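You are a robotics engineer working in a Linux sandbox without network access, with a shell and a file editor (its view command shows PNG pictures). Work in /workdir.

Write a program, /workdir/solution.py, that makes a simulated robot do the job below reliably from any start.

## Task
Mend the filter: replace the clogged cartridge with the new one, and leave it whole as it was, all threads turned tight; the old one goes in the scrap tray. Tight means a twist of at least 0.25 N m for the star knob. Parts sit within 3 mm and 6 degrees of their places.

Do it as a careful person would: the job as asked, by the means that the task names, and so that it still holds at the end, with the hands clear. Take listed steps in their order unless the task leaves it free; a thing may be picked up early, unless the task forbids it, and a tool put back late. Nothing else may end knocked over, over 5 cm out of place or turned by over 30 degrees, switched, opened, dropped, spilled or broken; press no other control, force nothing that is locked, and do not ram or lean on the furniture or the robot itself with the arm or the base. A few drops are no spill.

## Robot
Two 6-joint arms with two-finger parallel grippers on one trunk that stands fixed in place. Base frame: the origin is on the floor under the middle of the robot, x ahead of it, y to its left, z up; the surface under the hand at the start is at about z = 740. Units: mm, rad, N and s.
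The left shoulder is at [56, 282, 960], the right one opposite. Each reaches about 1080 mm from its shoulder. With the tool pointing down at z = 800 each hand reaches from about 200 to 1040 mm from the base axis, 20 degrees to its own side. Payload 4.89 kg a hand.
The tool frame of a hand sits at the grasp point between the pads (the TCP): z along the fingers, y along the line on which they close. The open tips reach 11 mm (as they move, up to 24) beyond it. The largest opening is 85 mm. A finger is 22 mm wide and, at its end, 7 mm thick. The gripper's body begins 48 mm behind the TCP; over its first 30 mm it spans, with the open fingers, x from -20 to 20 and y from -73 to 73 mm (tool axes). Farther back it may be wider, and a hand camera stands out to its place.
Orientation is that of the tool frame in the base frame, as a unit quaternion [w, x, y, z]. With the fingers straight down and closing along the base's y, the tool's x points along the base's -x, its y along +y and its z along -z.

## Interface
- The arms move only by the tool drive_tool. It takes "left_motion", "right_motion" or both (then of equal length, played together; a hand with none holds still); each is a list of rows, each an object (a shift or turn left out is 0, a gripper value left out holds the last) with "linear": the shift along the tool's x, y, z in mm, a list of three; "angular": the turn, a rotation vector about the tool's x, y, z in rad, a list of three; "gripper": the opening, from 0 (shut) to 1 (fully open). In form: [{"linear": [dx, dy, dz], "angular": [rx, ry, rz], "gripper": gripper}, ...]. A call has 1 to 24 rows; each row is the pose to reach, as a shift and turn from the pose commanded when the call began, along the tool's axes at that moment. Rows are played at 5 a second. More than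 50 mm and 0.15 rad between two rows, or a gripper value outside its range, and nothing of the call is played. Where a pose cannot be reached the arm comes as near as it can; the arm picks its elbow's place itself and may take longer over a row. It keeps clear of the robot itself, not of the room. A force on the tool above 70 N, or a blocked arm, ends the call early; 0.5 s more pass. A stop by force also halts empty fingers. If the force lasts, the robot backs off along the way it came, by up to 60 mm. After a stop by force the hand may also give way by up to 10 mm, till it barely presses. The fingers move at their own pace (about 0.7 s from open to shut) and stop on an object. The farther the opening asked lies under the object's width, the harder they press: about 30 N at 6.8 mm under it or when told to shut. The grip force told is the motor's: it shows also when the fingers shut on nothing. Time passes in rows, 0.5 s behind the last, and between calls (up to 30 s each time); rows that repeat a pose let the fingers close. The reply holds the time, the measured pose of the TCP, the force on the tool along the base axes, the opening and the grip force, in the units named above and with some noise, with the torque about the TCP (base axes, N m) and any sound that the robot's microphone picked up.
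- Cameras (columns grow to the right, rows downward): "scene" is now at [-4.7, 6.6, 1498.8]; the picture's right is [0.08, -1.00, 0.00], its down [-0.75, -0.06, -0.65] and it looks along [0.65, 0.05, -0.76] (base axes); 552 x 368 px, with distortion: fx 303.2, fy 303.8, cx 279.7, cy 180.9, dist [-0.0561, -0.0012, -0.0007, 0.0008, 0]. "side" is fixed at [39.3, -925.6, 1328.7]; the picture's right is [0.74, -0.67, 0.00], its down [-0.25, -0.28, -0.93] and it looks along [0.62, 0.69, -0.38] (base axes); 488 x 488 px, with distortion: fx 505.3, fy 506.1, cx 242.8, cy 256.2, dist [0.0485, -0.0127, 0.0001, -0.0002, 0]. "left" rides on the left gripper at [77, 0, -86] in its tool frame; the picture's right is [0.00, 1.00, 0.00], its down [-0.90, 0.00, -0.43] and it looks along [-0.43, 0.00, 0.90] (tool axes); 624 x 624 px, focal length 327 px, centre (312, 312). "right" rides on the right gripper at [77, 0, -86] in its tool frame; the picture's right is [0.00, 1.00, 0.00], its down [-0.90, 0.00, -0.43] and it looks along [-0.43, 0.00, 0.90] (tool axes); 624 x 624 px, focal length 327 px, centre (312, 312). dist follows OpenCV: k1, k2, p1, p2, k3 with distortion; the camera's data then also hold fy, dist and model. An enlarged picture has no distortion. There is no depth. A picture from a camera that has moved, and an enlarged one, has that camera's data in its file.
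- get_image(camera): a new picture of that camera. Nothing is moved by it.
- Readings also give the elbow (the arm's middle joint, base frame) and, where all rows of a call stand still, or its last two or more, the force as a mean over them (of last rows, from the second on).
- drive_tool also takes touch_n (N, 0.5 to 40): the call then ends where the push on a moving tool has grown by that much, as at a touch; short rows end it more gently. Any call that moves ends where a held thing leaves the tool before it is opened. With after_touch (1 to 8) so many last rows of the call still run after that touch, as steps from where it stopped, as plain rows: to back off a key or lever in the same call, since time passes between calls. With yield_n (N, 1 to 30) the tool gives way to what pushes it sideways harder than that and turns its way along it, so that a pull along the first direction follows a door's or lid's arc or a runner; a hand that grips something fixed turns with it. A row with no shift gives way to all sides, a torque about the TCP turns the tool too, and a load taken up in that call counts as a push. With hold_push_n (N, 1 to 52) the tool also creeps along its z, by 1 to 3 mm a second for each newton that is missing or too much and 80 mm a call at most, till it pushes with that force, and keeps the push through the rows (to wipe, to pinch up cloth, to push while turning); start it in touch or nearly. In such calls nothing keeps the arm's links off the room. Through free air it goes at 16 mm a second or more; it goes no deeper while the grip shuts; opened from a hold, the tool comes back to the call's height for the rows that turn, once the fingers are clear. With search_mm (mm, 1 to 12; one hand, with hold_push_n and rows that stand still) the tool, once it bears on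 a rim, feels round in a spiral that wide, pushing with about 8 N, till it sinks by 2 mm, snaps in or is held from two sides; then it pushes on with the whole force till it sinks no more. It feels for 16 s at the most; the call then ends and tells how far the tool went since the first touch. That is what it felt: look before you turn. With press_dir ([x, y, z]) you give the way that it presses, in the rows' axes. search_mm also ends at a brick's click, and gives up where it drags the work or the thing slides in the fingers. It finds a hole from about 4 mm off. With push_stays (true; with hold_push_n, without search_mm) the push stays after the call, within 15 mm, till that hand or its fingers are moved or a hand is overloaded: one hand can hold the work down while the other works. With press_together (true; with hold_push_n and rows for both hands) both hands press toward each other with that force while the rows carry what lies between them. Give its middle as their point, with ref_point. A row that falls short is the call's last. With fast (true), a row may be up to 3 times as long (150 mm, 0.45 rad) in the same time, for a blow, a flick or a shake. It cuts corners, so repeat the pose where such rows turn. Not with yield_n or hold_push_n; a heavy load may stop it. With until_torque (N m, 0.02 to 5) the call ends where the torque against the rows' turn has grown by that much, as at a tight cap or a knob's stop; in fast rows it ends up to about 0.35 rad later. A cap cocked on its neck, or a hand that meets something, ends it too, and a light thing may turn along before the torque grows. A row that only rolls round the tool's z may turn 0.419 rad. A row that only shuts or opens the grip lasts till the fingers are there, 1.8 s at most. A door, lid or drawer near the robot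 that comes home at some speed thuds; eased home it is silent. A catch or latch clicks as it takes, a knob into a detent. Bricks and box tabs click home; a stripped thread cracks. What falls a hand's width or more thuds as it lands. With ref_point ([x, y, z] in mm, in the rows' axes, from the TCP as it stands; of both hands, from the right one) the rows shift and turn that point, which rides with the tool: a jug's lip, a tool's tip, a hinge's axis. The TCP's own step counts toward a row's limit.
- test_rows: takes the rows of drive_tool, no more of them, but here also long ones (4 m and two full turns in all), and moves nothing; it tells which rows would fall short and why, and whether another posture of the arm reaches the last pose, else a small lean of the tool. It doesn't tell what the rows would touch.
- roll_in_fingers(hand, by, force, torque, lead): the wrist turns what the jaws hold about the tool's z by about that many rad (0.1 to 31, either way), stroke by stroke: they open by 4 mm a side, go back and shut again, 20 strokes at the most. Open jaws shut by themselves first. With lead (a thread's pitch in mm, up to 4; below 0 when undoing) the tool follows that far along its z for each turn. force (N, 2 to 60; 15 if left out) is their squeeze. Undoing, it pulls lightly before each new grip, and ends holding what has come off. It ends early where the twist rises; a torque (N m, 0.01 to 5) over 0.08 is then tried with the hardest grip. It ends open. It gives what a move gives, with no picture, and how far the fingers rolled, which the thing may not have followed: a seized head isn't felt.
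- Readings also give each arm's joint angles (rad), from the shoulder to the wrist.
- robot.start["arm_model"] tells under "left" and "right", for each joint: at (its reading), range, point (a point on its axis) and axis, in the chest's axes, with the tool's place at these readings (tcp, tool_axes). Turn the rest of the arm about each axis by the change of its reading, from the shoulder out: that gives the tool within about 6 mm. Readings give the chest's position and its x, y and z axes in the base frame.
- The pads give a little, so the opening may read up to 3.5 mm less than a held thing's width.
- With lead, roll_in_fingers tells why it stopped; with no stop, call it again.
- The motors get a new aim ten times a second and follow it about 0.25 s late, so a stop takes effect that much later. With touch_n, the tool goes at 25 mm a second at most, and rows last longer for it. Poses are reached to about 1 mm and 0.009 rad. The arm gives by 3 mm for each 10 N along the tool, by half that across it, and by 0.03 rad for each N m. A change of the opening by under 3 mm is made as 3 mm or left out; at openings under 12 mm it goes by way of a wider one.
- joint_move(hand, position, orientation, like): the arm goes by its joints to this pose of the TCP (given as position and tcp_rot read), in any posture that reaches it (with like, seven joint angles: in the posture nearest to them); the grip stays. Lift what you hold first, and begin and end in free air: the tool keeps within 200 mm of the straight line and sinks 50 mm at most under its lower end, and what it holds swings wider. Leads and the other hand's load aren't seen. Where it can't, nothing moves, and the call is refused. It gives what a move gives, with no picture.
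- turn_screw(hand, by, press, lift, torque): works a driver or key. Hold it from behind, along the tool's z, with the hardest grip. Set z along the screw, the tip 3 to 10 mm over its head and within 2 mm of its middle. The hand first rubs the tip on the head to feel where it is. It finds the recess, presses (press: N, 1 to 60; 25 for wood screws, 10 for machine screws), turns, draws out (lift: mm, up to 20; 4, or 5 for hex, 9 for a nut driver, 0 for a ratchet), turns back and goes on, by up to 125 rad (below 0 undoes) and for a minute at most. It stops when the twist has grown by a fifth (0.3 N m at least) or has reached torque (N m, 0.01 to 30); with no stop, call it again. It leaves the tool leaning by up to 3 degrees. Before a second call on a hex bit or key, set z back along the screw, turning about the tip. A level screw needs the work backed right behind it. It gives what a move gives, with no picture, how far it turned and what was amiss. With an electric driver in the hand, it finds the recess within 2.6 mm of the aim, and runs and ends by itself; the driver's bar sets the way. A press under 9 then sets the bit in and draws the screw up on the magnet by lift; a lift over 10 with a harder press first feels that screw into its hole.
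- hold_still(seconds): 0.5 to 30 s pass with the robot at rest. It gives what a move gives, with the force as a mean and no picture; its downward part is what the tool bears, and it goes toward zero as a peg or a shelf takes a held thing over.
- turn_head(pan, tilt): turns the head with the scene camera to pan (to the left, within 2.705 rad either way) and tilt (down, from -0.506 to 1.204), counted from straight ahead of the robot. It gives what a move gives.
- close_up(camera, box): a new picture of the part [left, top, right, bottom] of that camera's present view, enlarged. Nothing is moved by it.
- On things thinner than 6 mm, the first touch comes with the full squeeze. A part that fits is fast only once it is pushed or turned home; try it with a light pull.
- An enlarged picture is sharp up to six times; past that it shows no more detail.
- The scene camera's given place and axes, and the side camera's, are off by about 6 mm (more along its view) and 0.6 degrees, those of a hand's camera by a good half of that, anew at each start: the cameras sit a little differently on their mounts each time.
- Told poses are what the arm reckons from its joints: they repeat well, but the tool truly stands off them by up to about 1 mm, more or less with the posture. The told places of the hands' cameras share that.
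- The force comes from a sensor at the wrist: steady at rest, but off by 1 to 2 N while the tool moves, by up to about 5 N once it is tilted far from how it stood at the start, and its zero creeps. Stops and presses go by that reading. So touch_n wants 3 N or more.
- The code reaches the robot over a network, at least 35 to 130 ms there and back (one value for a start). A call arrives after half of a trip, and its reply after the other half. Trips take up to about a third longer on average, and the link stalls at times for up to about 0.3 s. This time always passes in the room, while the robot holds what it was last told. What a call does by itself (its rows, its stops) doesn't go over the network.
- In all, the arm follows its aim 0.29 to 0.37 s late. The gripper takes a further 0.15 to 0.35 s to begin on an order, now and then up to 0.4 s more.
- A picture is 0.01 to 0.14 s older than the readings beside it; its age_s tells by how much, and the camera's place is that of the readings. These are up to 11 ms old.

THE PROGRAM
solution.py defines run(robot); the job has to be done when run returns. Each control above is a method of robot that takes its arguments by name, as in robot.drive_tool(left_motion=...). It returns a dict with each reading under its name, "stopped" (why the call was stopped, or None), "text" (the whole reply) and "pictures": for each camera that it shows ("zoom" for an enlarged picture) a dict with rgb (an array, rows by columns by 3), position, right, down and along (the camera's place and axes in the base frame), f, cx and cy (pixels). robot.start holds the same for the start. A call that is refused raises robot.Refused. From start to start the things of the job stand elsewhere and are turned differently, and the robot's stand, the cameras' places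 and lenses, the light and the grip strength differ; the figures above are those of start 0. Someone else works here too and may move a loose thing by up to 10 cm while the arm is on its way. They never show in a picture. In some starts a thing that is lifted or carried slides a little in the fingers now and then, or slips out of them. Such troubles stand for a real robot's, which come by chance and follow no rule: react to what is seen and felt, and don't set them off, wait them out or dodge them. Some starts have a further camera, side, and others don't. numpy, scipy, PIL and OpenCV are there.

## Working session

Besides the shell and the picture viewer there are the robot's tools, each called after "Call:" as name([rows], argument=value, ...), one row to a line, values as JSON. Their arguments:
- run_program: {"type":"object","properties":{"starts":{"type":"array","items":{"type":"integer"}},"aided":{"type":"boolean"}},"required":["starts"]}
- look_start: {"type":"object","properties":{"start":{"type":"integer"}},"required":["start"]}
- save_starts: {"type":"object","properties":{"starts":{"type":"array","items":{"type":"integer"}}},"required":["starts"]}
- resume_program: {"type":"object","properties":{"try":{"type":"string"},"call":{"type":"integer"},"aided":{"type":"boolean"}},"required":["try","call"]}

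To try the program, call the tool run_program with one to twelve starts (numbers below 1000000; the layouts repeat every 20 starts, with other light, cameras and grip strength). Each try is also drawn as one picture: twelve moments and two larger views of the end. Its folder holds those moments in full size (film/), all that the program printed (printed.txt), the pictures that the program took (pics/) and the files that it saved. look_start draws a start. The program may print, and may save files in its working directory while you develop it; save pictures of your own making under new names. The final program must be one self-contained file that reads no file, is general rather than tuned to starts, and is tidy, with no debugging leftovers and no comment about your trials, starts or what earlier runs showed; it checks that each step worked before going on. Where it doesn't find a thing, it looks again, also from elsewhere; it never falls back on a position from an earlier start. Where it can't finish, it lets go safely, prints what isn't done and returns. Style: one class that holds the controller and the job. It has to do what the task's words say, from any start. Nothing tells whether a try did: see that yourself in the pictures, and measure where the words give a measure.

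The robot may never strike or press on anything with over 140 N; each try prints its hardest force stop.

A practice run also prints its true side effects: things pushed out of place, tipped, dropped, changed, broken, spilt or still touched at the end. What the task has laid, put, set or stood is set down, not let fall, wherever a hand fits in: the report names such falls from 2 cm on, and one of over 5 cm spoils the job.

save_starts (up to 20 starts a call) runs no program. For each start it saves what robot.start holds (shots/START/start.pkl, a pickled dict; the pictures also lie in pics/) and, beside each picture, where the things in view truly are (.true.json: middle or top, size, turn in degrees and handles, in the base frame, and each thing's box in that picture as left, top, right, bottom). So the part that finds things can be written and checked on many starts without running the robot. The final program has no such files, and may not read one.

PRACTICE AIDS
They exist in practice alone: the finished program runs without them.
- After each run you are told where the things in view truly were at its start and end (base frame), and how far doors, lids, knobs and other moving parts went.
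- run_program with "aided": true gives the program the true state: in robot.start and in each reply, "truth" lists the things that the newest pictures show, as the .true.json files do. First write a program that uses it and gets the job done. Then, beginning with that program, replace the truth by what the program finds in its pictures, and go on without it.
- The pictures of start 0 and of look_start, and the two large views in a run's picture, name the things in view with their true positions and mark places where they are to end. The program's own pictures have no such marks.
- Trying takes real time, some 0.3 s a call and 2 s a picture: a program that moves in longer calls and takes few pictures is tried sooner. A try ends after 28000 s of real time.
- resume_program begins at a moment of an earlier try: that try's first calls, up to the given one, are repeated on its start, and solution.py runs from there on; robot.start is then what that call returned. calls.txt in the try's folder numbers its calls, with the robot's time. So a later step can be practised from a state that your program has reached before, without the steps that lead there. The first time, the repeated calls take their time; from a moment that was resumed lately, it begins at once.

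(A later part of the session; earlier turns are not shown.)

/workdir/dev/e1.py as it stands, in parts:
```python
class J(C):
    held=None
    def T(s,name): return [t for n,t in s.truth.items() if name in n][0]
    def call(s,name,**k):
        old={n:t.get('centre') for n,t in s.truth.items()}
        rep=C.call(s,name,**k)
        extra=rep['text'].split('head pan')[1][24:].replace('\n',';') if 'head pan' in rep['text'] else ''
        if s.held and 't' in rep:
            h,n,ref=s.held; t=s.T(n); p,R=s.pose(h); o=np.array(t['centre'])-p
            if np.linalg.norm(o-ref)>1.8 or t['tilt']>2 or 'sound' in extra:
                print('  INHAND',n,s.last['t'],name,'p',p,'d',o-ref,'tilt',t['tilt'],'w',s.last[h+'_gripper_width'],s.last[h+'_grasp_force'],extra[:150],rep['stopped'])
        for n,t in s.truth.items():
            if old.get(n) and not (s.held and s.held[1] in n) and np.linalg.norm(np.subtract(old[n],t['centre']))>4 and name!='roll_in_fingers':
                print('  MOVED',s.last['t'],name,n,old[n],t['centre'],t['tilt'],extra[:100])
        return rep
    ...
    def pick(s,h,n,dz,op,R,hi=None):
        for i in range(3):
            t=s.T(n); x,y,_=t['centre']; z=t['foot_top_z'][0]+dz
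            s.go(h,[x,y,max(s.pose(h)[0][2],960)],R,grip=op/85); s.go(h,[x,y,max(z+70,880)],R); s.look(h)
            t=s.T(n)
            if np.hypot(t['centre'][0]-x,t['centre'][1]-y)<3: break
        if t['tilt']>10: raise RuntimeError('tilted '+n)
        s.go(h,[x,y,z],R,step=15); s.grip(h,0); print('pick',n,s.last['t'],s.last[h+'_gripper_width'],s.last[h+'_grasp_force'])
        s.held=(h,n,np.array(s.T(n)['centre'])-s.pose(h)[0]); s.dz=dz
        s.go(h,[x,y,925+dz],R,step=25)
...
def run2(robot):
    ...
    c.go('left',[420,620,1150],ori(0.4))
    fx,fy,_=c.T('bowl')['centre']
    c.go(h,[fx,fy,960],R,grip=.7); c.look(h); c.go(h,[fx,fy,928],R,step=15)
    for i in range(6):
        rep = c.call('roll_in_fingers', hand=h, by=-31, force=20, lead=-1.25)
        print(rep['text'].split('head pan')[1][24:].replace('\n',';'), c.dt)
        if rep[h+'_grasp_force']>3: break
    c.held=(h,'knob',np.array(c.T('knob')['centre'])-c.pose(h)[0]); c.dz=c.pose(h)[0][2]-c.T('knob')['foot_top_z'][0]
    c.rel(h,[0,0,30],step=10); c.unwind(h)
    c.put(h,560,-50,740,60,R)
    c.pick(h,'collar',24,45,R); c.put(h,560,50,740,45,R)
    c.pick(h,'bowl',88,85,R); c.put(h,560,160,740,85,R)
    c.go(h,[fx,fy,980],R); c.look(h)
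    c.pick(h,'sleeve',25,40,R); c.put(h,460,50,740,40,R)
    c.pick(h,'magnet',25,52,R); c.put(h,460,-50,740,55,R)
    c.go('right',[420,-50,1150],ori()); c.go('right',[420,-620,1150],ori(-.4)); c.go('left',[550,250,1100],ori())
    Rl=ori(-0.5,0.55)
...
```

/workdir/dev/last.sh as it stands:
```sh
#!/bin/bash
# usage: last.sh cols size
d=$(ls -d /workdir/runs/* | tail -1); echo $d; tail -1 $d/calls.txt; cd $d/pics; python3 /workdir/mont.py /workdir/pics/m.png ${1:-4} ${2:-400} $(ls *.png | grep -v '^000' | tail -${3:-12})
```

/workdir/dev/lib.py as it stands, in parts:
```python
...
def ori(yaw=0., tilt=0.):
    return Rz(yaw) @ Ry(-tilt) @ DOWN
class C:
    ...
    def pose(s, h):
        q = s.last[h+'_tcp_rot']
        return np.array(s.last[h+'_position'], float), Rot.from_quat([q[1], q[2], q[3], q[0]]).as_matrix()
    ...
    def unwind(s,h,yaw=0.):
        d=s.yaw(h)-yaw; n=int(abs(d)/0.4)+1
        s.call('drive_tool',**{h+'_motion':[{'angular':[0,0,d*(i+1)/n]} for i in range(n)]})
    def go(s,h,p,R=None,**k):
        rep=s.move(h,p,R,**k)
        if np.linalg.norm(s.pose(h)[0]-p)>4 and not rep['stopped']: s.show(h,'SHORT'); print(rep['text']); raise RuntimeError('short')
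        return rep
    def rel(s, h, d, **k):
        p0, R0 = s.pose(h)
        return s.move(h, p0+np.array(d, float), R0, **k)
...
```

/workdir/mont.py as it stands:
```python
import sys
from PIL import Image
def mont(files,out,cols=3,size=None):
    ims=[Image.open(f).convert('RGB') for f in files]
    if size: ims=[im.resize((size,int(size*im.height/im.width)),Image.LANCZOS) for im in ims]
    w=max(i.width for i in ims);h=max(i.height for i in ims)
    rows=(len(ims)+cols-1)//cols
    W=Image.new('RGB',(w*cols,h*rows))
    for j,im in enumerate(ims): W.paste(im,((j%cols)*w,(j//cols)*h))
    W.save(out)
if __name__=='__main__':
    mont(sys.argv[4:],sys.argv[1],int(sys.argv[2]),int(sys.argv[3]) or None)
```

```bash
cd /workdir; for d in runs/013_*; do echo == $d; grep -v -E "^(pick|put|.?.?ngers rolled)" $d/log.txt | cut -c1-230 | head -14; done
```

```text
== runs/013_start100
  MOVED 366.7 drive_tool swarf magnet [460.0, -51.0, 746.0] [381.0, -17.0, 746.0] 0 
  INHAND magnet 370.9 drive_tool p [459.5 -51.3 950.2] d [   0.8   -0.1 -185.8] tilt 0 w 0.0 24.1  None
  INHAND magnet 374.4 hold_still p [459.6 -51.3 950.1] d [   0.7   -0.1 -185.7] tilt 0 w 0.0 24.6  None
LOST magnet {'name': 'swarf magnet', 'centre': [381.0, -17.0, 746.0], 'size': [38.0, 38.0, 12.0], 'yaw': -108.0, 'tilt': 0, 'foot_top_z': [740.0, 752.0]}
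ill',seconds=3); s.call('get_image',camera='scene'); s.look(h); print('LOST',s.held[1],s.T(s.held[1])); raise RuntimeError('lost')
                                                                                                                           ^^^^^^^^^^^^^^^^^^^^^^^^^^
RuntimeError: lost

== runs/013_start120
  INHAND bowl 248.2 drive_tool p [560.  159.2 836.8] d [ 0.4 -0.5 -2.9] tilt 0 w 60.1 33.5  None
  INHAND bowl 249.9 drive_tool p [560.4 159.2 830.3] d [ 0.  -0.5 -2.4] tilt 0 w 60.1 32.7 topped in row 6 (right hand): the force on the tool changed by as much as was asked; the commanded pose now lies on the row's line, as far 
  INHAND bowl 251.2 drive_tool p [560.4 159.2 830.3] d [ 0.  -0.5 -2.4] tilt 0 w 85.3 0.0  None
    {'name': 'star knob', 'centre': [690.0, -50.0, 911.0], 'size': [40.0, 38.0, 26.0], 'yaw': -126.0, 'tilt': 0, 'foot_top_z': [898.0, 924.0]}
== runs/013_start140
  INHAND knob 223.2 drive_tool p [559.8 -49.7 773.5] d [-0.2 -2.  -0.3] tilt 0 w 60.0 0.0  None
  MOVED 400.6 drive_tool filter bowl [561.0, 160.0, 793.0] [530.0, 121.0, 793.0] 0 
  MOVED 400.6 get_image filter bowl [530.0, 121.0, 793.0] [526.0, 116.0, 793.0] 0 
    {'name': 'star knob', 'centre': [690.0, -50.0, 911.0], 'size': [40.0, 38.0, 26.0], 'yaw': -126.0, 'tilt': 0, 'foot_top_z': [898.0, 924.0]}
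== runs/013_start160
    {'name': 'star knob', 'centre': [690.0, -50.0, 911.0], 'size': [40.0, 38.0, 26.0], 'yaw': -125.0, 'tilt': 0, 'foot_top_z': [898.0, 924.0]}
== runs/013_start180
  MOVED 353.5 drive_tool swarf magnet [460.0, -50.0, 746.0] [487.0, -136.0, 746.0] 0 
  INHAND magnet 357.5 drive_tool p [459.5 -51.  949.9] d [   0.5    0.7 -184.7] tilt 0 w 0.0 30.6  None
  INHAND magnet 361.1 hold_still p [459.6 -50.9 950. ] d [   0.4    0.6 -184.8] tilt 0 w 0.0 30.3  None
LOST magnet {'name': 'swarf magnet', 'centre': [487.0, -136.0, 746.0], 'size': [38.0, 38.0, 12.0], 'yaw': -103.0, 'tilt': 0, 'foot_top_z': [740.0, 752.0]}
ill',seconds=3); s.call('get_image',camera='scene'); s.look(h); print('LOST',s.held[1],s.T(s.held[1])); raise RuntimeError('lost')
                                                                                                                           ^^^^^^^^^^^^^^^^^^^^^^^^^^
RuntimeError: lost

== runs/013_start20
  MOVED 392.3 drive_tool filter bowl [560.0, 159.0, 793.0] [606.0, 125.0, 793.0] 0 
    {'name': 'star knob', 'centre': [690.0, -50.0, 911.0], 'size': [40.0, 38.0, 26.0], 'yaw': -131.0, 'tilt': 0, 'foot_top_z': [898.0, 924.0]}
== runs/013_start200
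    {'name': 'star knob', 'centre': [690.0, -50.0, 911.0], 'size': [40.0, 38.0, 26.0], 'yaw': -130.0, 'tilt': 0, 'foot_top_z': [898.0, 924.0]}
== runs/013_start220
  MOVED 395.9 drive_tool filter bowl [560.0, 160.0, 793.0] [529.0, 199.0, 793.0] 0 
  MOVED 395.9 get_image filter bowl [529.0, 199.0, 793.0] [525.0, 205.0, 793.0] 0 
    {'name': 'star knob', 'centre': [690.0, -50.0, 911.0], 'size': [40.0, 38.0, 26.0], 'yaw': -127.0, 'tilt': 0, 'foot_top_z': [898.0, 924.0]}
== runs/013_start240
  MOVED 376.5 drive_tool spacer sleeve [461.0, 51.0, 749.0] [513.0, 41.0, 749.0] 0 
  INHAND sleeve 380.1 drive_tool p [460.7  51.  949.8] d [  -0.1    0.9 -184.9] tilt 0 w 0.0 27.8  None
  INHAND sleeve 383.7 hold_still p [460.7  51.1 949.7] d [  -0.1    0.8 -184.8] tilt 0 w 0.0 27.7  None
LOST sleeve {'name': 'spacer sleeve', 'centre': [513.0, 41.0, 749.0], 'size': [22.0, 22.0, 19.0], 'yaw': -82.0, 'tilt': 0, 'foot_top_z': [740.0, 759.0]}
ill',seconds=3); s.call('get_image',camera='scene'); s.look(h); print('LOST',s.held[1],s.T(s.held[1])); raise RuntimeError('lost')
                                                                                                                           ^^^^^^^^^^^^^^^^^^^^^^^^^^
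RuntimeError: lost

== runs/013_start260
    {'name': 'star knob', 'centre': [690.0, -50.0, 911.0], 'size': [40.0, 38.0, 26.0], 'yaw': -129.0, 'tilt': 0, 'foot_top_z': [898.0, 924.0]}
== runs/013_start40
    {'name': 'star knob', 'centre': [690.0, -50.0, 911.0], 'size': [40.0, 38.0, 26.0], 'yaw': -127.0, 'tilt': 0, 'foot_top_z': [898.0, 924.0]}
== runs/013_start80
  INHAND bowl 419.4 drive_tool p [688.1 -48.1 871.9] d [ 1.7 -1.7 -0.1] tilt 0 w 85.0 0.0  None
  MOVED 426.3 drive_tool sealing collar [560.0, 50.0, 744.0] [613.0, 61.0, 744.0] 0 
  INHAND collar 430.9 drive_tool p [560.   49.6 948.9] d [  -0.4    0.  -185.2] tilt 0 w 0.0 36.4  None
  INHAND collar 434.5 hold_still p [560.1  49.6 948.7] d [  -0.5    0.  -185. ] tilt 0 w 0.0 36.0  None
LOST collar {'name': 'sealing collar', 'centre': [613.0, 61.0, 744.0], 'size': [26.0, 26.0, 8.0], 'yaw': -103.0, 'tilt': 0, 'foot_top_z': [740.0, 748.0]}
ill',seconds=3); s.call('get_image',camera='scene'); s.look(h); print('LOST',s.held[1],s.T(s.held[1])); raise RuntimeError('lost')
                                                                                                                           ^^^^^^^^^^^^^^^^^^^^^^^^^^
RuntimeError: lost
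```

```bash
cd /workdir; python3 - <<'EOF'
s=open('dev/e1.py').read()
s=s.replace("""            if np.hypot(t['centre'][0]-x,t['centre'][1]-y)<3: break
        if t['tilt']>10: raise RuntimeError('tilted '+n)
        s.go(h,[x,y,z],R,step=15); s.grip""","""            if np.hypot(t['centre'][0]-x,t['centre'][1]-y)>3: continue
            if t['tilt']>10: raise RuntimeError('tilted '+n)
            for zz in [z+90,z+70,z+50,z+35,z+20,z]:
                if zz<s.pose(h)[0][2]:
                    s.go(h,[x,y,zz],R,step=15); t=s.T(n)
                    if np.hypot(t['centre'][0]-x,t['centre'][1]-y)>3: print('   at height',zz-z,'over grasp; tcp-centre',zz-t['centre'][2]); break
            else: break
            s.call('hold_still',seconds=2)
        s.grip""")
s=s.replace("np.linalg.norm(o-ref)>1.8 or t['tilt']>2","np.linalg.norm(o-ref)>1.8 or t['tilt']>2 or abs(t['yaw']-s.y0)>4")
s=s.replace("s.dz=dz\n","s.dz=dz; s.y0=s.T(n)['yaw']\n").replace("    held=None\n","    held=None; y0=0\n")
s=s.replace("if s.held and 't' in rep:","if s.held and 't' in rep and s.last[s.held[0]+'_grasp_force']>1:").replace("c.rel(h,[0,0,30],step=10); c.unwind(h)","c.y0=c.T('knob')['yaw']; c.rel(h,[0,0,30],step=10); hh=c.held; c.held=None; c.unwind(h); c.held=hh; c.y0=c.T('knob')['yaw']").replace("'tilt',t['tilt'],'w'","'tilt',t['tilt'],'yaw',t['yaw']-s.y0,'w'")
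open('dev/e1.py','w').write(s)
EOF
cat dev/lib.py dev/e1.py > solution.py
```

```text
(no output)
```

Call:
run_program(starts=[280,300,320,340,360,380,400,420,440,460,480,500], aided=true)

```text
start 280: the program ran to its end; ended at 685 s after 206 calls; force stops 0; side effects: none; picture: runs/014_start280/film.png
truly, at the start (base frame, mm): new cartridge middle [509.0, -194.0, 769.0], turned -63.0 degrees; filter bowl middle [690.0, -50.0, 837.0], turned -90.0 degrees; sealing collar middle [690.0, -50.0, 894.0], turned -90.0 degrees; star knob middle [690.0, -50.0, 911.0], turned -90.0 degrees; scrap top [720.0, 230.0, 744.0], turned -90.0 degrees
truly, at the end (base frame, mm): new cartridge middle [690.0, -50.0, 813.0], turned -62.0 degrees; filter bowl middle [690.0, -50.0, 837.0], turned -90.0 degrees; sealing collar middle [690.0, -50.0, 894.0], turned -90.0 degrees; star knob middle [690.0, -50.0, 911.0], turned -128.0 degrees; clogged cartridge middle [720.0, 230.0, 773.0], turned -91.0 degrees; scrap top [720.0, 230.0, 744.0], turned -90.0 degrees; scrap tray middle [720.0, 230.0, 755.0], turned -90.0 degrees; leaflet middle [872.0, -406.0, 873.0], turned -77.0 degrees

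start 300: the program ran to its end; ended at 258 s after 42 calls; force stops 0; side effects: none; picture: runs/014_start300/film.png
truly, at the start (base frame, mm): new cartridge middle [509.0, -194.0, 769.0], turned -63.0 degrees; filter bowl middle [690.0, -50.0, 837.0], turned -90.0 degrees; sealing collar middle [690.0, -50.0, 894.0], turned -90.0 degrees; star knob middle [690.0, -50.0, 911.0], turned -90.0 degrees; scrap top [720.0, 230.0, 744.0], turned -90.0 degrees; scrap tray middle [720.0, 230.0, 755.0], turned -90.0 degrees
truly, at the end (base frame, mm): new cartridge middle [509.0, -194.0, 769.0], turned -63.0 degrees; filter bowl middle [690.0, -50.0, 837.0], turned -92.0 degrees; sealing collar middle [560.0, 49.0, 744.0], turned -89.0 degrees; star knob middle [560.0, -50.0, 753.0], turned -91.0 degrees; scrap top [720.0, 230.0, 744.0], turned -90.0 degrees; scrap tray middle [720.0, 230.0, 755.0], turned -90.0 degrees
RuntimeError('lost')

start 320: the program ran to its end; ended at 260 s after 42 calls; force stops 0; side effects: none; picture: runs/014_start320/film.png
truly, at the start (base frame, mm): new cartridge middle [509.0, -194.0, 769.0], turned -63.0 degrees; filter bowl middle [690.0, -50.0, 837.0], turned -90.0 degrees; sealing collar middle [690.0, -50.0, 894.0], turned -90.0 degrees; star knob middle [690.0, -50.0, 911.0], turned -90.0 degrees; scrap top [720.0, 230.0, 744.0], turned -90.0 degrees; scrap tray middle [720.0, 230.0, 755.0], turned -90.0 degrees
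truly, at the end (base frame, mm): new cartridge middle [509.0, -194.0, 769.0], turned -63.0 degrees; filter bowl middle [689.0, -50.0, 837.0], turned -90.0 degrees; sealing collar middle [560.0, 50.0, 744.0], turned -90.0 degrees; star knob middle [560.0, -49.0, 753.0], turned -90.0 degrees; scrap top [720.0, 230.0, 744.0], turned -90.0 degrees; scrap tray middle [720.0, 230.0, 755.0], turned -90.0 degrees
RuntimeError('lost')

start 340: the program ran to its end; ended at 256 s after 41 calls; force stops 0; side effects: none; picture: runs/014_start340/film.png
truly, at the start (base frame, mm): new cartridge middle [509.0, -194.0, 769.0], turned -63.0 degrees; filter bowl middle [690.0, -50.0, 837.0], turned -90.0 degrees; sealing collar middle [690.0, -50.0, 894.0], turned -90.0 degrees; star knob middle [690.0, -50.0, 911.0], turned -90.0 degrees; scrap top [720.0, 230.0, 744.0], turned -90.0 degrees
truly, at the end (base frame, mm): new cartridge middle [509.0, -194.0, 769.0], turned -63.0 degrees; filter bowl middle [690.0, -50.0, 837.0], turned -94.0 degrees; sealing collar middle [560.0, 50.0, 744.0], turned -89.0 degrees; star knob middle [560.0, -49.0, 753.0], turned -90.0 degrees; scrap top [720.0, 230.0, 744.0], turned -90.0 degrees; scrap tray middle [720.0, 230.0, 755.0], turned -90.0 degrees; leaflet middle [872.0, -406.0, 873.0], turned -77.0 degrees
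RuntimeError('lost')

start 360: the program ran to its end; ended at 703 s after 211 calls; force stops 0; side effects: none; picture: runs/014_start360/film.png
truly, at the start (base frame, mm): new cartridge middle [509.0, -194.0, 769.0], turned -63.0 degrees; filter bowl middle [690.0, -50.0, 837.0], turned -90.0 degrees; sealing collar middle [690.0, -50.0, 894.0], turned -90.0 degrees; star knob middle [690.0, -50.0, 911.0], turned -90.0 degrees; scrap top [720.0, 230.0, 744.0], turned -90.0 degrees
truly, at the end (base frame, mm): new cartridge middle [690.0, -50.0, 813.0], turned -63.0 degrees; filter bowl middle [690.0, -50.0, 837.0], turned -90.0 degrees; sealing collar middle [689.0, -50.0, 894.0], turned -90.0 degrees; star knob middle [690.0, -50.0, 911.0], turned -129.0 degrees; clogged cartridge middle [720.0, 230.0, 773.0], turned -90.0 degrees; scrap top [720.0, 230.0, 744.0], turned -90.0 degrees; scrap tray middle [720.0, 230.0, 755.0], turned -90.0 degrees; leaflet middle [872.0, -406.0, 873.0], turned -77.0 degrees

start 380: the program ran to its end; ended at 665 s after 208 calls; force stops 0; side effects: none; picture: runs/014_start380/film.png
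truly, at the start (base frame, mm): new cartridge middle [509.0, -194.0, 769.0], turned -63.0 degrees; filter bowl middle [690.0, -50.0, 837.0], turned -90.0 degrees; sealing collar middle [690.0, -50.0, 894.0], turned -90.0 degrees; star knob middle [690.0, -50.0, 911.0], turned -90.0 degrees; scrap top [720.0, 230.0, 744.0], turned -90.0 degrees; scrap tray middle [720.0, 230.0, 755.0], turned -90.0 degrees
truly, at the end (base frame, mm): new cartridge middle [690.0, -50.0, 813.0], turned -63.0 degrees; filter bowl middle [691.0, -50.0, 837.0], turned -89.0 degrees; sealing collar middle [690.0, -50.0, 894.0], turned -90.0 degrees; star knob middle [690.0, -50.0, 911.0], turned -128.0 degrees; clogged cartridge middle [720.0, 231.0, 773.0], turned -89.0 degrees; scrap top [720.0, 230.0, 744.0], turned -90.0 degrees; scrap tray middle [720.0, 230.0, 755.0], turned -90.0 degrees; leaflet middle [872.0, -406.0, 873.0], turned -77.0 degrees

start 400: the program ran to its end; ended at 654 s after 207 calls; force stops 0; side effects: none; picture: runs/014_start400/film.png
truly, at the start (base frame, mm): new cartridge middle [509.0, -194.0, 769.0], turned -63.0 degrees; filter bowl middle [690.0, -50.0, 837.0], turned -90.0 degrees; sealing collar middle [690.0, -50.0, 894.0], turned -90.0 degrees; star knob middle [690.0, -50.0, 911.0], turned -90.0 degrees; scrap top [720.0, 230.0, 744.0], turned -90.0 degrees
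truly, at the end (base frame, mm): new cartridge middle [690.0, -50.0, 813.0], turned -62.0 degrees; filter bowl middle [690.0, -49.0, 837.0], turned -84.0 degrees; sealing collar middle [690.0, -50.0, 894.0], turned -91.0 degrees; star knob middle [690.0, -50.0, 911.0], turned -126.0 degrees; clogged cartridge middle [720.0, 230.0, 773.0], turned -90.0 degrees; scrap top [720.0, 230.0, 744.0], turned -90.0 degrees; scrap tray middle [720.0, 230.0, 755.0], turned -90.0 degrees; leaflet middle [872.0, -406.0, 873.0], turned -77.0 degrees

start 420: the program ran to its end; ended at 242 s after 28 calls; force stops 0; side effects: none; picture: runs/014_start420/film.png
truly, at the start (base frame, mm): new cartridge middle [509.0, -194.0, 769.0], turned -63.0 degrees; filter bowl middle [690.0, -50.0, 837.0], turned -90.0 degrees; sealing collar middle [690.0, -50.0, 894.0], turned -90.0 degrees; star knob middle [690.0, -50.0, 911.0], turned -90.0 degrees; scrap top [720.0, 230.0, 744.0], turned -90.0 degrees; scrap tray middle [720.0, 230.0, 755.0], turned -90.0 degrees
truly, at the end (base frame, mm): new cartridge middle [509.0, -194.0, 769.0], turned -63.0 degrees; filter bowl middle [690.0, -50.0, 837.0], turned -90.0 degrees; sealing collar middle [690.0, -51.0, 909.0], turned -86.0 degrees; star knob middle [560.0, -50.0, 753.0], turned -90.0 degrees; scrap top [720.0, 230.0, 744.0], turned -90.0 degrees; scrap tray middle [720.0, 230.0, 755.0], turned -90.0 degrees; leaflet middle [872.0, -406.0, 873.0], turned -77.0 degrees
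RuntimeError('lost')

start 440: the program ran to its end; ended at 659 s after 206 calls; force stops 0; side effects: none; picture: runs/014_start440/film.png
truly, at the start (base frame, mm): new cartridge middle [509.0, -194.0, 769.0], turned -63.0 degrees; filter bowl middle [690.0, -50.0, 837.0], turned -90.0 degrees; sealing collar middle [690.0, -50.0, 894.0], turned -90.0 degrees; star knob middle [690.0, -50.0, 911.0], turned -90.0 degrees; scrap top [720.0, 230.0, 744.0], turned -90.0 degrees
truly, at the end (base frame, mm): new cartridge middle [690.0, -50.0, 813.0], turned -63.0 degrees; filter bowl middle [690.0, -50.0, 837.0], turned -90.0 degrees; sealing collar middle [689.0, -50.0, 894.0], turned -90.0 degrees; star knob middle [690.0, -50.0, 911.0], turned -130.0 degrees; clogged cartridge middle [720.0, 230.0, 773.0], turned -90.0 degrees; scrap top [720.0, 230.0, 744.0], turned -90.0 degrees; scrap tray middle [720.0, 230.0, 755.0], turned -90.0 degrees; leaflet middle [872.0, -406.0, 873.0], turned -77.0 degrees

start 460: the program ran to its end; ended at 679 s after 205 calls; force stops 0; side effects: none; picture: runs/014_start460/film.png
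truly, at the start (base frame, mm): new cartridge middle [509.0, -194.0, 769.0], turned -63.0 degrees; filter bowl middle [690.0, -50.0, 837.0], turned -90.0 degrees; sealing collar middle [690.0, -50.0, 894.0], turned -90.0 degrees; star knob middle [690.0, -50.0, 911.0], turned -90.0 degrees; scrap top [720.0, 230.0, 744.0], turned -90.0 degrees
truly, at the end (base frame, mm): new cartridge middle [690.0, -50.0, 813.0], turned -63.0 degrees; filter bowl middle [690.0, -50.0, 837.0], turned -90.0 degrees; sealing collar middle [690.0, -50.0, 894.0], turned -91.0 degrees; star knob middle [690.0, -50.0, 911.0], turned -125.0 degrees; clogged cartridge middle [721.0, 230.0, 773.0], turned -90.0 degrees; scrap top [720.0, 230.0, 744.0], turned -90.0 degrees; scrap tray middle [720.0, 230.0, 755.0], turned -90.0 degrees; leaflet middle [872.0, -406.0, 873.0], turned -77.0 degrees

start 480: the program ran to its end; ended at 400 s after 127 calls; force stops 0; side effects: none; picture: runs/014_start480/film.png
truly, at the start (base frame, mm): new cartridge middle [509.0, -194.0, 769.0], turned -63.0 degrees; filter bowl middle [690.0, -50.0, 837.0], turned -90.0 degrees; sealing collar middle [690.0, -50.0, 894.0], turned -90.0 degrees; star knob middle [690.0, -50.0, 911.0], turned -90.0 degrees; scrap top [720.0, 230.0, 744.0], turned -90.0 degrees
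truly, at the end (base frame, mm): new cartridge middle [690.0, -50.0, 813.0], turned -62.0 degrees; swarf magnet middle [460.0, -47.0, 746.0], turned -89.0 degrees; spacer sleeve middle [460.0, 50.0, 749.0], turned -90.0 degrees; filter bowl middle [561.0, 160.0, 793.0], turned -90.0 degrees; sealing collar middle [560.0, 49.0, 744.0], turned -90.0 degrees; star knob middle [560.0, -50.0, 753.0], turned -90.0 degrees; clogged cartridge middle [720.0, 230.0, 773.0], turned -90.0 degrees; scrap top [720.0, 230.0, 744.0], turned -90.0 degrees; scrap tray middle [720.0, 230.0, 755.0], turned -90.0 degrees; leaflet middle [872.0, -406.0, 873.0], turned -77.0 degrees
RuntimeError('short')

start 500: the program ran to its end; ended at 676 s after 208 calls; force stops 0; side effects: none; picture: runs/014_start500/film.png
truly, at the start (base frame, mm): new cartridge middle [509.0, -194.0, 769.0], turned -63.0 degrees; filter bowl middle [690.0, -50.0, 837.0], turned -90.0 degrees; sealing collar middle [690.0, -50.0, 894.0], turned -90.0 degrees; star knob middle [690.0, -50.0, 911.0], turned -90.0 degrees; scrap top [720.0, 230.0, 744.0], turned -90.0 degrees
truly, at the end (base frame, mm): new cartridge middle [690.0, -49.0, 813.0], turned -62.0 degrees; filter bowl middle [690.0, -50.0, 837.0], turned -89.0 degrees; sealing collar middle [690.0, -50.0, 894.0], turned -90.0 degrees; star knob middle [690.0, -50.0, 911.0], turned -130.0 degrees; clogged cartridge middle [720.0, 230.0, 773.0], turned -90.0 degrees; scrap top [720.0, 230.0, 744.0], turned -90.0 degrees; scrap tray middle [720.0, 230.0, 755.0], turned -90.0 degrees; leaflet middle [872.0, -406.0, 873.0], turned -77.0 degrees
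```

```bash
cd /workdir; for d in runs/014_*; do echo == $d; grep -v -E "^(pick|put|.?.?.?ngers rolled|    \{)" $d/log.txt | cut -c1-170 | head -10; done
```

```text
== runs/014_start280
== runs/014_start300
  INHAND bowl 252.6 drive_tool p [ 690.   -49.5 1012.5] d [   0.3    0.3 -140.4] tilt 0 yaw -2.0 w 34.9 1.4 topped in row 6 (right hand): the held thing left the tool; th
  INHAND bowl 254.7 drive_tool p [ 560.1  160.  1012.2] d [ 130.2 -209.2 -140.1] tilt 0 yaw -2.0 w 0.0 27.0  None
  INHAND bowl 258.3 hold_still p [ 560.3  159.9 1012.3] d [ 130.  -209.1 -140.2] tilt 0 yaw -2.0 w 0.0 26.9  None
LOST bowl {'name': 'filter bowl', 'centre': [690.0, -50.0, 837.0], 'size': [60.0, 60.0, 106.0], 'yaw': -92.0, 'tilt': 0, 'foot_top_z': [784.0, 890.0]}
ill',seconds=3); s.call('get_image',camera='scene'); s.look(h); print('LOST',s.held[1],s.T(s.held[1])); raise RuntimeError('lost')
                                                                                                                           ^^^^^^^^^^^^^^^^^^^^^^^^^^
RuntimeError: lost

== runs/014_start320
  INHAND bowl 253.4 drive_tool p [ 689.9  -50.4 1011.3] d [  -0.7    0.3 -138.7] tilt 0 yaw 0.0 w 32.8 2.1 stopped in row 6 (right hand): the held thing left the tool; th
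  INHAND bowl 255.8 drive_tool p [ 559.9  159.9 1011.2] d [ 129.3 -210.  -138.6] tilt 0 yaw 0.0 w 0.0 34.0  None
  INHAND bowl 259.4 hold_still p [ 559.8  160.6 1011.3] d [ 129.4 -210.7 -138.7] tilt 0 yaw 0.0 w 0.0 34.4  None
LOST bowl {'name': 'filter bowl', 'centre': [689.0, -50.0, 837.0], 'size': [60.0, 60.0, 106.0], 'yaw': -90.0, 'tilt': 0, 'foot_top_z': [784.0, 890.0]}
ill',seconds=3); s.call('get_image',camera='scene'); s.look(h); print('LOST',s.held[1],s.T(s.held[1])); raise RuntimeError('lost')
                                                                                                                           ^^^^^^^^^^^^^^^^^^^^^^^^^^
RuntimeError: lost

== runs/014_start340
  INHAND bowl 251.7 drive_tool p [690.2 -50.1 979.8] d [  -0.6    0.9 -107.8] tilt 0 yaw -4.0 w 7.5 1.3 stopped in row 5 (right hand): the held thing left the tool; the c
  INHAND bowl 255.3 hold_still p [690.3 -50.  979.8] d [  -0.7    0.8 -107.8] tilt 0 yaw -4.0 w 0.0 28.8  None
LOST bowl {'name': 'filter bowl', 'centre': [690.0, -50.0, 837.0], 'size': [60.0, 60.0, 106.0], 'yaw': -94.0, 'tilt': 0, 'foot_top_z': [784.0, 890.0]}
ill',seconds=3); s.call('get_image',camera='scene'); s.look(h); print('LOST',s.held[1],s.T(s.held[1])); raise RuntimeError('lost')
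                                                                                                                           ^^^^^^^^^^^^^^^^^^^^^^^^^^
RuntimeError: lost

== runs/014_start360
  MOVED 362.1 drive_tool new cartridge [509.0, -194.0, 769.0] [518.0, -192.0, 769.0] 1 
   at height 70.0 over grasp; tcp-centre 92.0
  MOVED 364.8 hold_still new cartridge [518.0, -192.0, 769.0] [581.0, -184.0, 769.0] 0 
== runs/014_start380
== runs/014_start400
  INHAND bowl 428.2 drive_tool p [ 690.   -50.4 1012.4] d [-0.2  0.9 -1.5] tilt 1 yaw 6.0 w 59.6 40.1  None
  INHAND bowl 429.1 drive_tool p [ 690.1  -50.  1012. ] d [ 0.7  0.5 -1.1] tilt 0 yaw 6.0 w 59.6 40.3  None
  INHAND bowl 433.8 drive_tool p [689.1 -50.1 914.2] d [-0.3  0.6 -1.3] tilt 0 yaw 6.0 w 59.6 39.8  None
  INHAND bowl 435.9 drive_tool p [690.  -50.3 880.3] d [-0.2  0.8 -1.4] tilt 1 yaw 6.0 w 59.6 40.2  None
  INHAND bowl 437.9 drive_tool p [690.1 -50.1 873. ] d [-0.3  0.6 -1.1] tilt 0 yaw 6.0 w 59.6 39.5 opped in row 7 (right hand): the force on the tool changed by as much a
== runs/014_start420
  INHAND collar 238.2 drive_tool p [690.  -50.1 949.5] d [  0.1  -0.8 -20.6] tilt 33 yaw 4.0 w 19.9 1.1  None
  INHAND collar 238.8 drive_tool p [688.1 -48.4 949.6] d [  2.   -2.5 -20.7] tilt 33 yaw 4.0 w 0.0 30.4 topped in row 1 (right hand): the held thing left the tool; the co
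  INHAND collar 242.3 hold_still p [688.1 -48.2 949.7] d [  2.   -2.7 -20.8] tilt 33 yaw 4.0 w 0.0 30.4  None
LOST collar {'name': 'sealing collar', 'centre': [690.0, -51.0, 909.0], 'size': [26.0, 26.0, 8.0], 'yaw': -86.0, 'tilt': 33, 'foot_top_z': [897.0, 921.0]}
ill',seconds=3); s.call('get_image',camera='scene'); s.look(h); print('LOST',s.held[1],s.T(s.held[1])); raise RuntimeError('lost')
                                                                                                                           ^^^^^^^^^^^^^^^^^^^^^^^^^^
RuntimeError: lost

== runs/014_start440
== runs/014_start460
== runs/014_start480
  INHAND magnet 397.6 drive_tool p [459.7 -50.2 893.2] d [  -0.1    3.5 -127.8] tilt 0 yaw 1.0 w 17.6 1.4 stopped in row 6 (right hand): the held thing left the tool; the
  INHAND magnet 399.6 drive_tool p [675.1 -49.5 892.9] d [-215.5    2.8 -127.5] tilt 0 yaw 1.0 w 0.0 29.0  None
SHORT t 399.6 p [675.1, -49.5, 892.9] q [-0.004, 0.001, 1.0, 0.0] F [-49.7, -6.5, 6.4] T [-0.04, -0.43, -0.08] w 0.0 g 29.0 stop None
t: 399.6
left_position: [417.3, 618.8, 1149.1]
left_tcp_rot: [0.0, -0.201, 0.98, -0.003]
left_contact_force: [-0.6, -0.1, 0.7]
left_ft_torque: [0.04, -0.08, 0.02]
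left_gripper_width: 69.8
left_grasp_force: 0.2
== runs/014_start500
```

```bash
cd /workdir; cat > dev/e1.py <<'EOF'
def aim(c,h,pt,rad):
    p,R=c.pose(h); cam=p+R@[77,0,-86]; B=R@np.array([[0,1,0],[-0.9023,0,-0.431],[-0.431,0,0.9023]]).T
    q=B.T@(np.array(pt)-cam); u=312+327.3*q[:2]/q[2]; r=max(52,327.3*rad/q[2]); u=np.clip(u,r,624-r)
    c.call('close_up',camera=h,box=[int(u[0]-r),int(u[1]-r),int(u[0]-r)+int(2*r),int(u[1]-r)+int(2*r)])
def run(robot):
    c = C(robot); h='right'
    c.call('hold_still', seconds=0.5)
    c.go('left',[420,620,1150],ori(0.4))
    for pt,rad,yaw in [((560,-50,753),30,0.9),((559,52,744),20,0.9),((460,-50,746),26,0.3),((460,51,749),20,0.3),((560,160,793),70,0.3),((509,-194,769),45,0.3)]:
        R=ori(yaw,0.45)
        c.go(h,[pt[0],pt[1],950],R)
        c.go(h,np.array(pt)+[-20*np.cos(yaw),-20*np.sin(yaw),50 if rad<40 else 85],R); aim(c,h,pt,rad)
        c.go(h,[pt[0],pt[1],950],R)
    c.go(h,[690,-50,990],ori(0,-0.6)); aim(c,h,(690,-50,760),80)
    c.go(h,[620,-50,990],ori(0,0.5))
    c.go(h,[640,-50,900],ori(0,0.5)); aim(c,h,(690,-50,770),70)
    c.go(h,[640,-50,1050],ori(0,0.5))
    c.go(h,[780,-150,1100],ori(-1.3,0.3)); c.call('get_image',camera=h)
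    c.go(h,[500,-200,1000],ori(0,0))
    c.call('close_up',camera='side',box=[60,130,260,330])
    c.go(h,[500,-200,1000],ori(-0.73,0),grip=0.5)
    c.call('close_up',camera='side',box=[60,130,260,330])
EOF
cat dev/lib.py dev/e1.py > solution.py
```

```text
(no output)
```

Call:
resume_program(try="runs/007_start0", call=99, aided=true)

```text
start 0: the program ran to its end; ended at 372 s after 38 calls; force stops 0; side effects: none; picture: runs/015_start0/film.png
truly, at the start (base frame, mm): new cartridge middle [509.0, -194.0, 769.0], turned -63.0 degrees; filter bowl middle [690.0, -50.0, 837.0], turned -90.0 degrees; sealing collar middle [690.0, -50.0, 894.0], turned -90.0 degrees; star knob middle [690.0, -50.0, 911.0], turned -90.0 degrees; scrap top [720.0, 230.0, 744.0], turned -90.0 degrees; scrap tray middle [720.0, 230.0, 755.0], turned -90.0 degrees
truly, at the end (base frame, mm): new cartridge middle [509.0, -194.0, 769.0], turned -63.0 degrees; swarf magnet middle [460.0, -50.0, 746.0], turned -90.0 degrees; spacer sleeve middle [460.0, 51.0, 749.0], turned -90.0 degrees; filter bowl middle [560.0, 160.0, 793.0], turned -90.0 degrees; sealing collar middle [559.0, 52.0, 744.0], turned -90.0 degrees; star knob middle [560.0, -50.0, 753.0], turned -88.0 degrees; clogged cartridge middle [690.0, -50.0, 813.0], turned -90.0 degrees; scrap top [720.0, 230.0, 744.0], turned -90.0 degrees
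```

```bash
cd /workdir; dev/last.sh 4 480 11; d=$(ls -d runs/* | tail -1); ls $d/pics/*.png
```

```text
/workdir/runs/015_start0
137 371.8 s close_up
runs/015_start0/pics/123_zoom.png
runs/015_start0/pics/127_zoom.png
runs/015_start0/pics/132_zoom.png
runs/015_start0/pics/136_zoom.png
runs/015_start0/pics/140_zoom.png
runs/015_start0/pics/144_zoom.png
runs/015_start0/pics/147_zoom.png
runs/015_start0/pics/151_zoom.png
runs/015_start0/pics/154_right.png
runs/015_start0/pics/156_zoom.png
runs/015_start0/pics/158_zoom.png
```

View /workdir/pics/m.png

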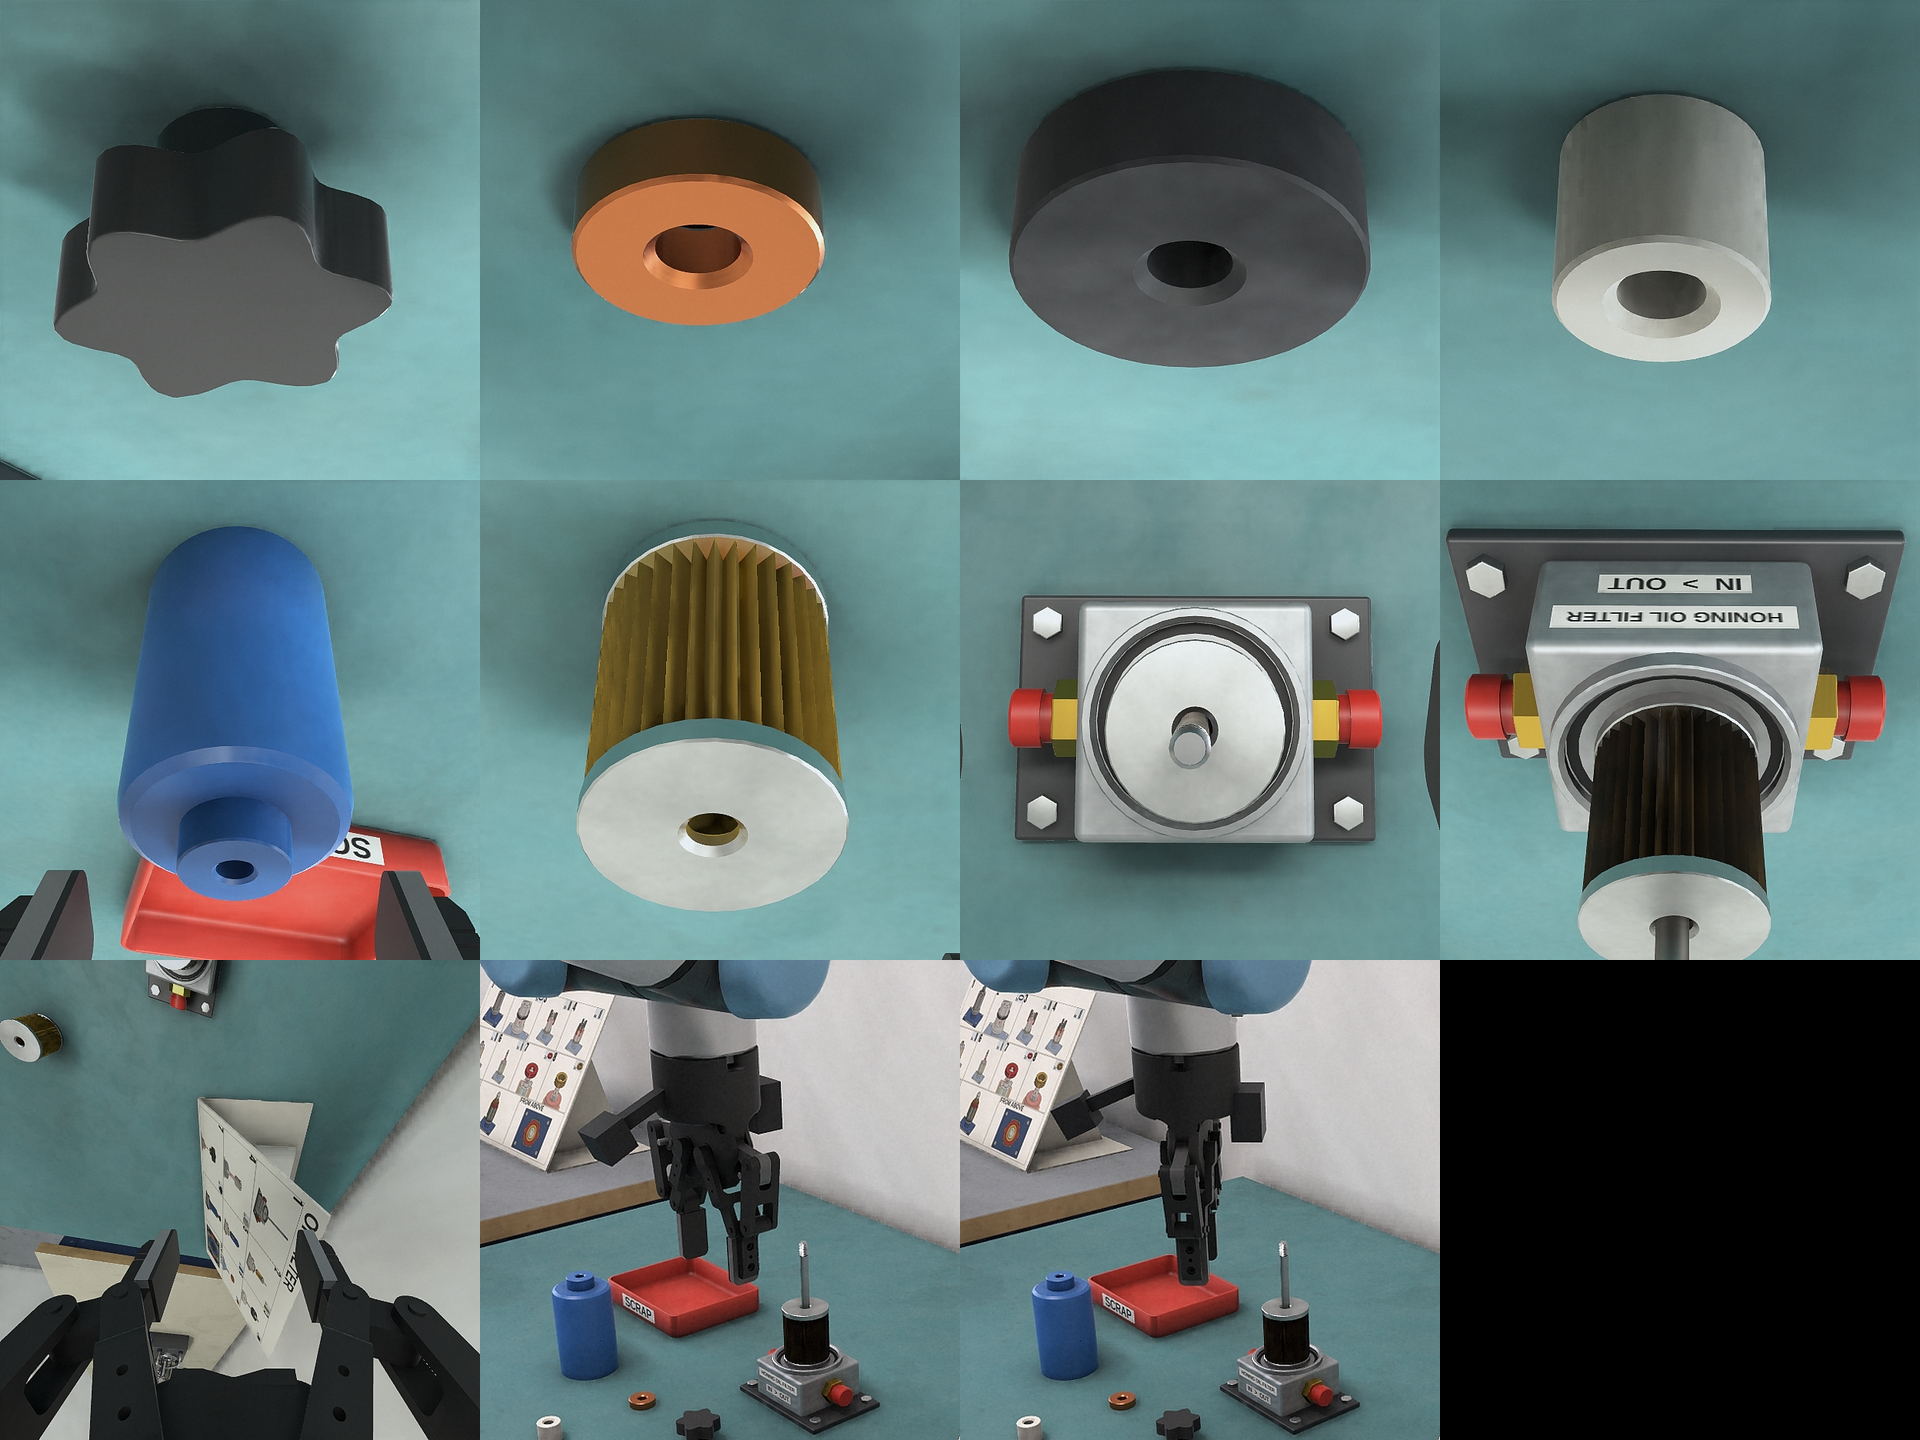

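```bash
cd /workdir; cat > dev/vis0.py <<'EOF'
import json, numpy as np, cv2
from types import SimpleNamespace as NS
from scipy.spatial.transform import Rotation as Rot
from PIL import Image
def load(path):
    j=json.load(open(path.replace('.png','.json'))); rgb=np.array(Image.open(path).convert('RGB'))
    return NS(eye=np.array(j['position']),axes=np.array([j['right'],j['down'],j['along']]),f=j['f'],c=np.array([j['cx'],j['cy']]),rgb=rgb)
def proj(v,P):
    q=(P-v.eye)@v.axes.T
    return v.c+v.f*q[...,:2]/q[...,2:]
def back(v,u,z):
    d=np.append((np.array(u)-v.c)/v.f,1)@v.axes
    return v.eye+d*(z-v.eye[2])/d[2]
def circle(c,r,z,l=0,spin=0):
    a=np.linspace(0,2*np.pi,145); rr=r+l*np.cos(6*(a-spin))
    return np.stack([c[0]+rr*np.cos(a),c[1]+rr*np.sin(a),np.full_like(a,z)],1)
def draw(v,curves,scale=1.5):
    im=cv2.resize(v.rgb,None,fx=scale,fy=scale,interpolation=cv2.INTER_CUBIC)
    for P in curves:
        for u in proj(v,P)*scale: cv2.circle(im,(int(u[0]*16),int(u[1]*16)),10,(255,255,0),-1,cv2.LINE_AA,4)
    return im
EOF
cat > dev/t1.py <<'EOF'
import sys; sys.path.insert(0,'dev')
from vis0 import *
from scipy.optimize import least_squares
from scipy.ndimage import map_coordinates, gaussian_filter
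D='runs/015_start0/pics/'
s=624/480
# hand-read extremes (montage px) -> heights on the near/far generator lines
def col(v,c,name,x0,y0,ys):
    print(name)
    g=gaussian_filter(np.log(v.rgb+20.),(0.8,2,0))
    u0=proj(v,np.array(c))[0]
    prof=g[:,int(round(x0*s))]; d=np.linalg.norm(np.gradient(prof,axis=0),axis=1)
    pk=[i for i in range(2,622) if d[i]>0.02 and d[i]>=d[i-1] and d[i]>d[i+1]]
    print([(i,round(float(d[i]),2)) for i in pk])
v=load(D+'147_zoom.png')
for n,u,z in [('plate',(1023-960,597-480),746),('plate',(1370-960,599-480),746),('plate',(1016-960,840-480),746),('plate',(1375-960,843-480),746),('hous',(1080-960,604-480),782),('hous',(1313-960,605-480),782),('hous',(1075-960,841-480),782),('hous',(1315-960,843-480),782),('port',(1009-960,715-480),763),('port',(1383-960,720-480),763),('port',(1030-960,689-480),763),('port',(1030-960,746-480),763),('bolt',(1047-960,623-480),751),('bolt',(1349-960,813-480),751),('ring',(1090-960,722-480),790),('ring',(1300-960,722-480),790)]:
    print(n,back(v,np.array(u)*s,z).round(1))
v2=load(D+'151_zoom.png')
def tri(v,u,v2,u2):
    A=[];b=[]
    for w,x in((v,u),(v2,u2)):
        d=np.append((np.array(x)-w.c)/w.f,1)@w.axes; d/=np.linalg.norm(d); M=np.eye(3)-np.outer(d,d); A.append(M); b.append(M@w.eye)
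    return np.linalg.lstsq(np.vstack(A),np.hstack(b),rcond=None)[0].round(1)
for n,u,u2 in [('plate',(1023-960,597-480),(1448-1440,541-480)),('plate',(1370-960,599-480),(1904-1440,542-480)),('bolt',(1047-960,623-480),(1485-1440,580-480)),('hous',(1080-960,604-480),(1528-1440,645-480)),('hous',(1313-960,605-480),(1822-1440,647-480)),('hous',(1315-960,843-480),(1795-1440,832-480)),('port',(1009-960,715-480),(1465-1440,710-480)),('rim',(1196-960,607-480),(1674-1440,667-480))]:
    print(n,tri(v,np.array(u)*s,v2,np.array(u2)*s))
v=load(D+'154_right.png')
for n,u in [('front-left',(198,1098-960)),('back-left',(313,1103-960))]: print(n,back(v,np.array(u)*s,740).round(1))
print('top-left',back(v,np.array((334,1213-960))*s,1005).round(1))
v=load('runs/002_start0/pics/001_zoom.png')
for n,u,z in [('fl',(10,290),740),('fr',(420,434),740),('tl',(88,20),1005),('br',(468,331),740)]: print(n,back(v,u,z).round(1))
a=np.radians(-77); c=np.array([872,-406]); ex=np.array([np.cos(a),np.sin(a)]); ey=np.array([-np.sin(a),np.cos(a)])
for i in(-1,1):
    for j in (-1,1): print(i,j,(c+i*210*ex+j*96.5*ey).round(1))
EOF
python3 dev/t1.py
```

```text
plate [ 647.8 -112.7  746. ]
plate [648.3  10.1 746. ]
plate [ 730.8 -112.6  746. ]
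plate [731.6   9.9 746. ]
hous [652.9 -88.1 782. ]
hous [653. -14. 782.]
hous [725.6 -88.1 782. ]
hous [726.  -14.4 782. ]
port [ 688.3 -113.2  763. ]
port [689.7  10.7 763. ]
port [ 679.7 -106.4  763. ]
port [ 698.3 -105.9  763. ]
bolt [ 657.2 -103.2  751. ]
bolt [7.21e+02 5.00e-01 7.51e+02]
ring [689.4 -83.3 790. ]
ring [689.3 -19.3 790. ]
plate [ 648.  -112.   746.1]
plate [648.3  10.  745.7]
bolt [ 657.2 -103.1  749.7]
hous [653.  -87.2 782.8]
hous [653.2 -14.6 783.1]
hous [726.  -13.7 781.8]
port [ 688.1 -112.2  767.2]
rim [654.3 -51.1 789.3]
front-left [ 731.7 -223.7  740. ]
back-left [ 918.2 -179.3  740. ]
top-left [ 877.6 -183.  1005. ]
fl [ 730.4 -214.1  740. ]
fr [ 826.6 -624.2  740. ]
tl [ 872.6 -182.7 1005. ]
br [1016.1 -578.6  740. ]
-1 -1 [ 730.7 -223.1]
-1 1 [ 918.8 -179.7]
1 -1 [ 825.2 -632.3]
1 1 [1013.3 -588.9]
```

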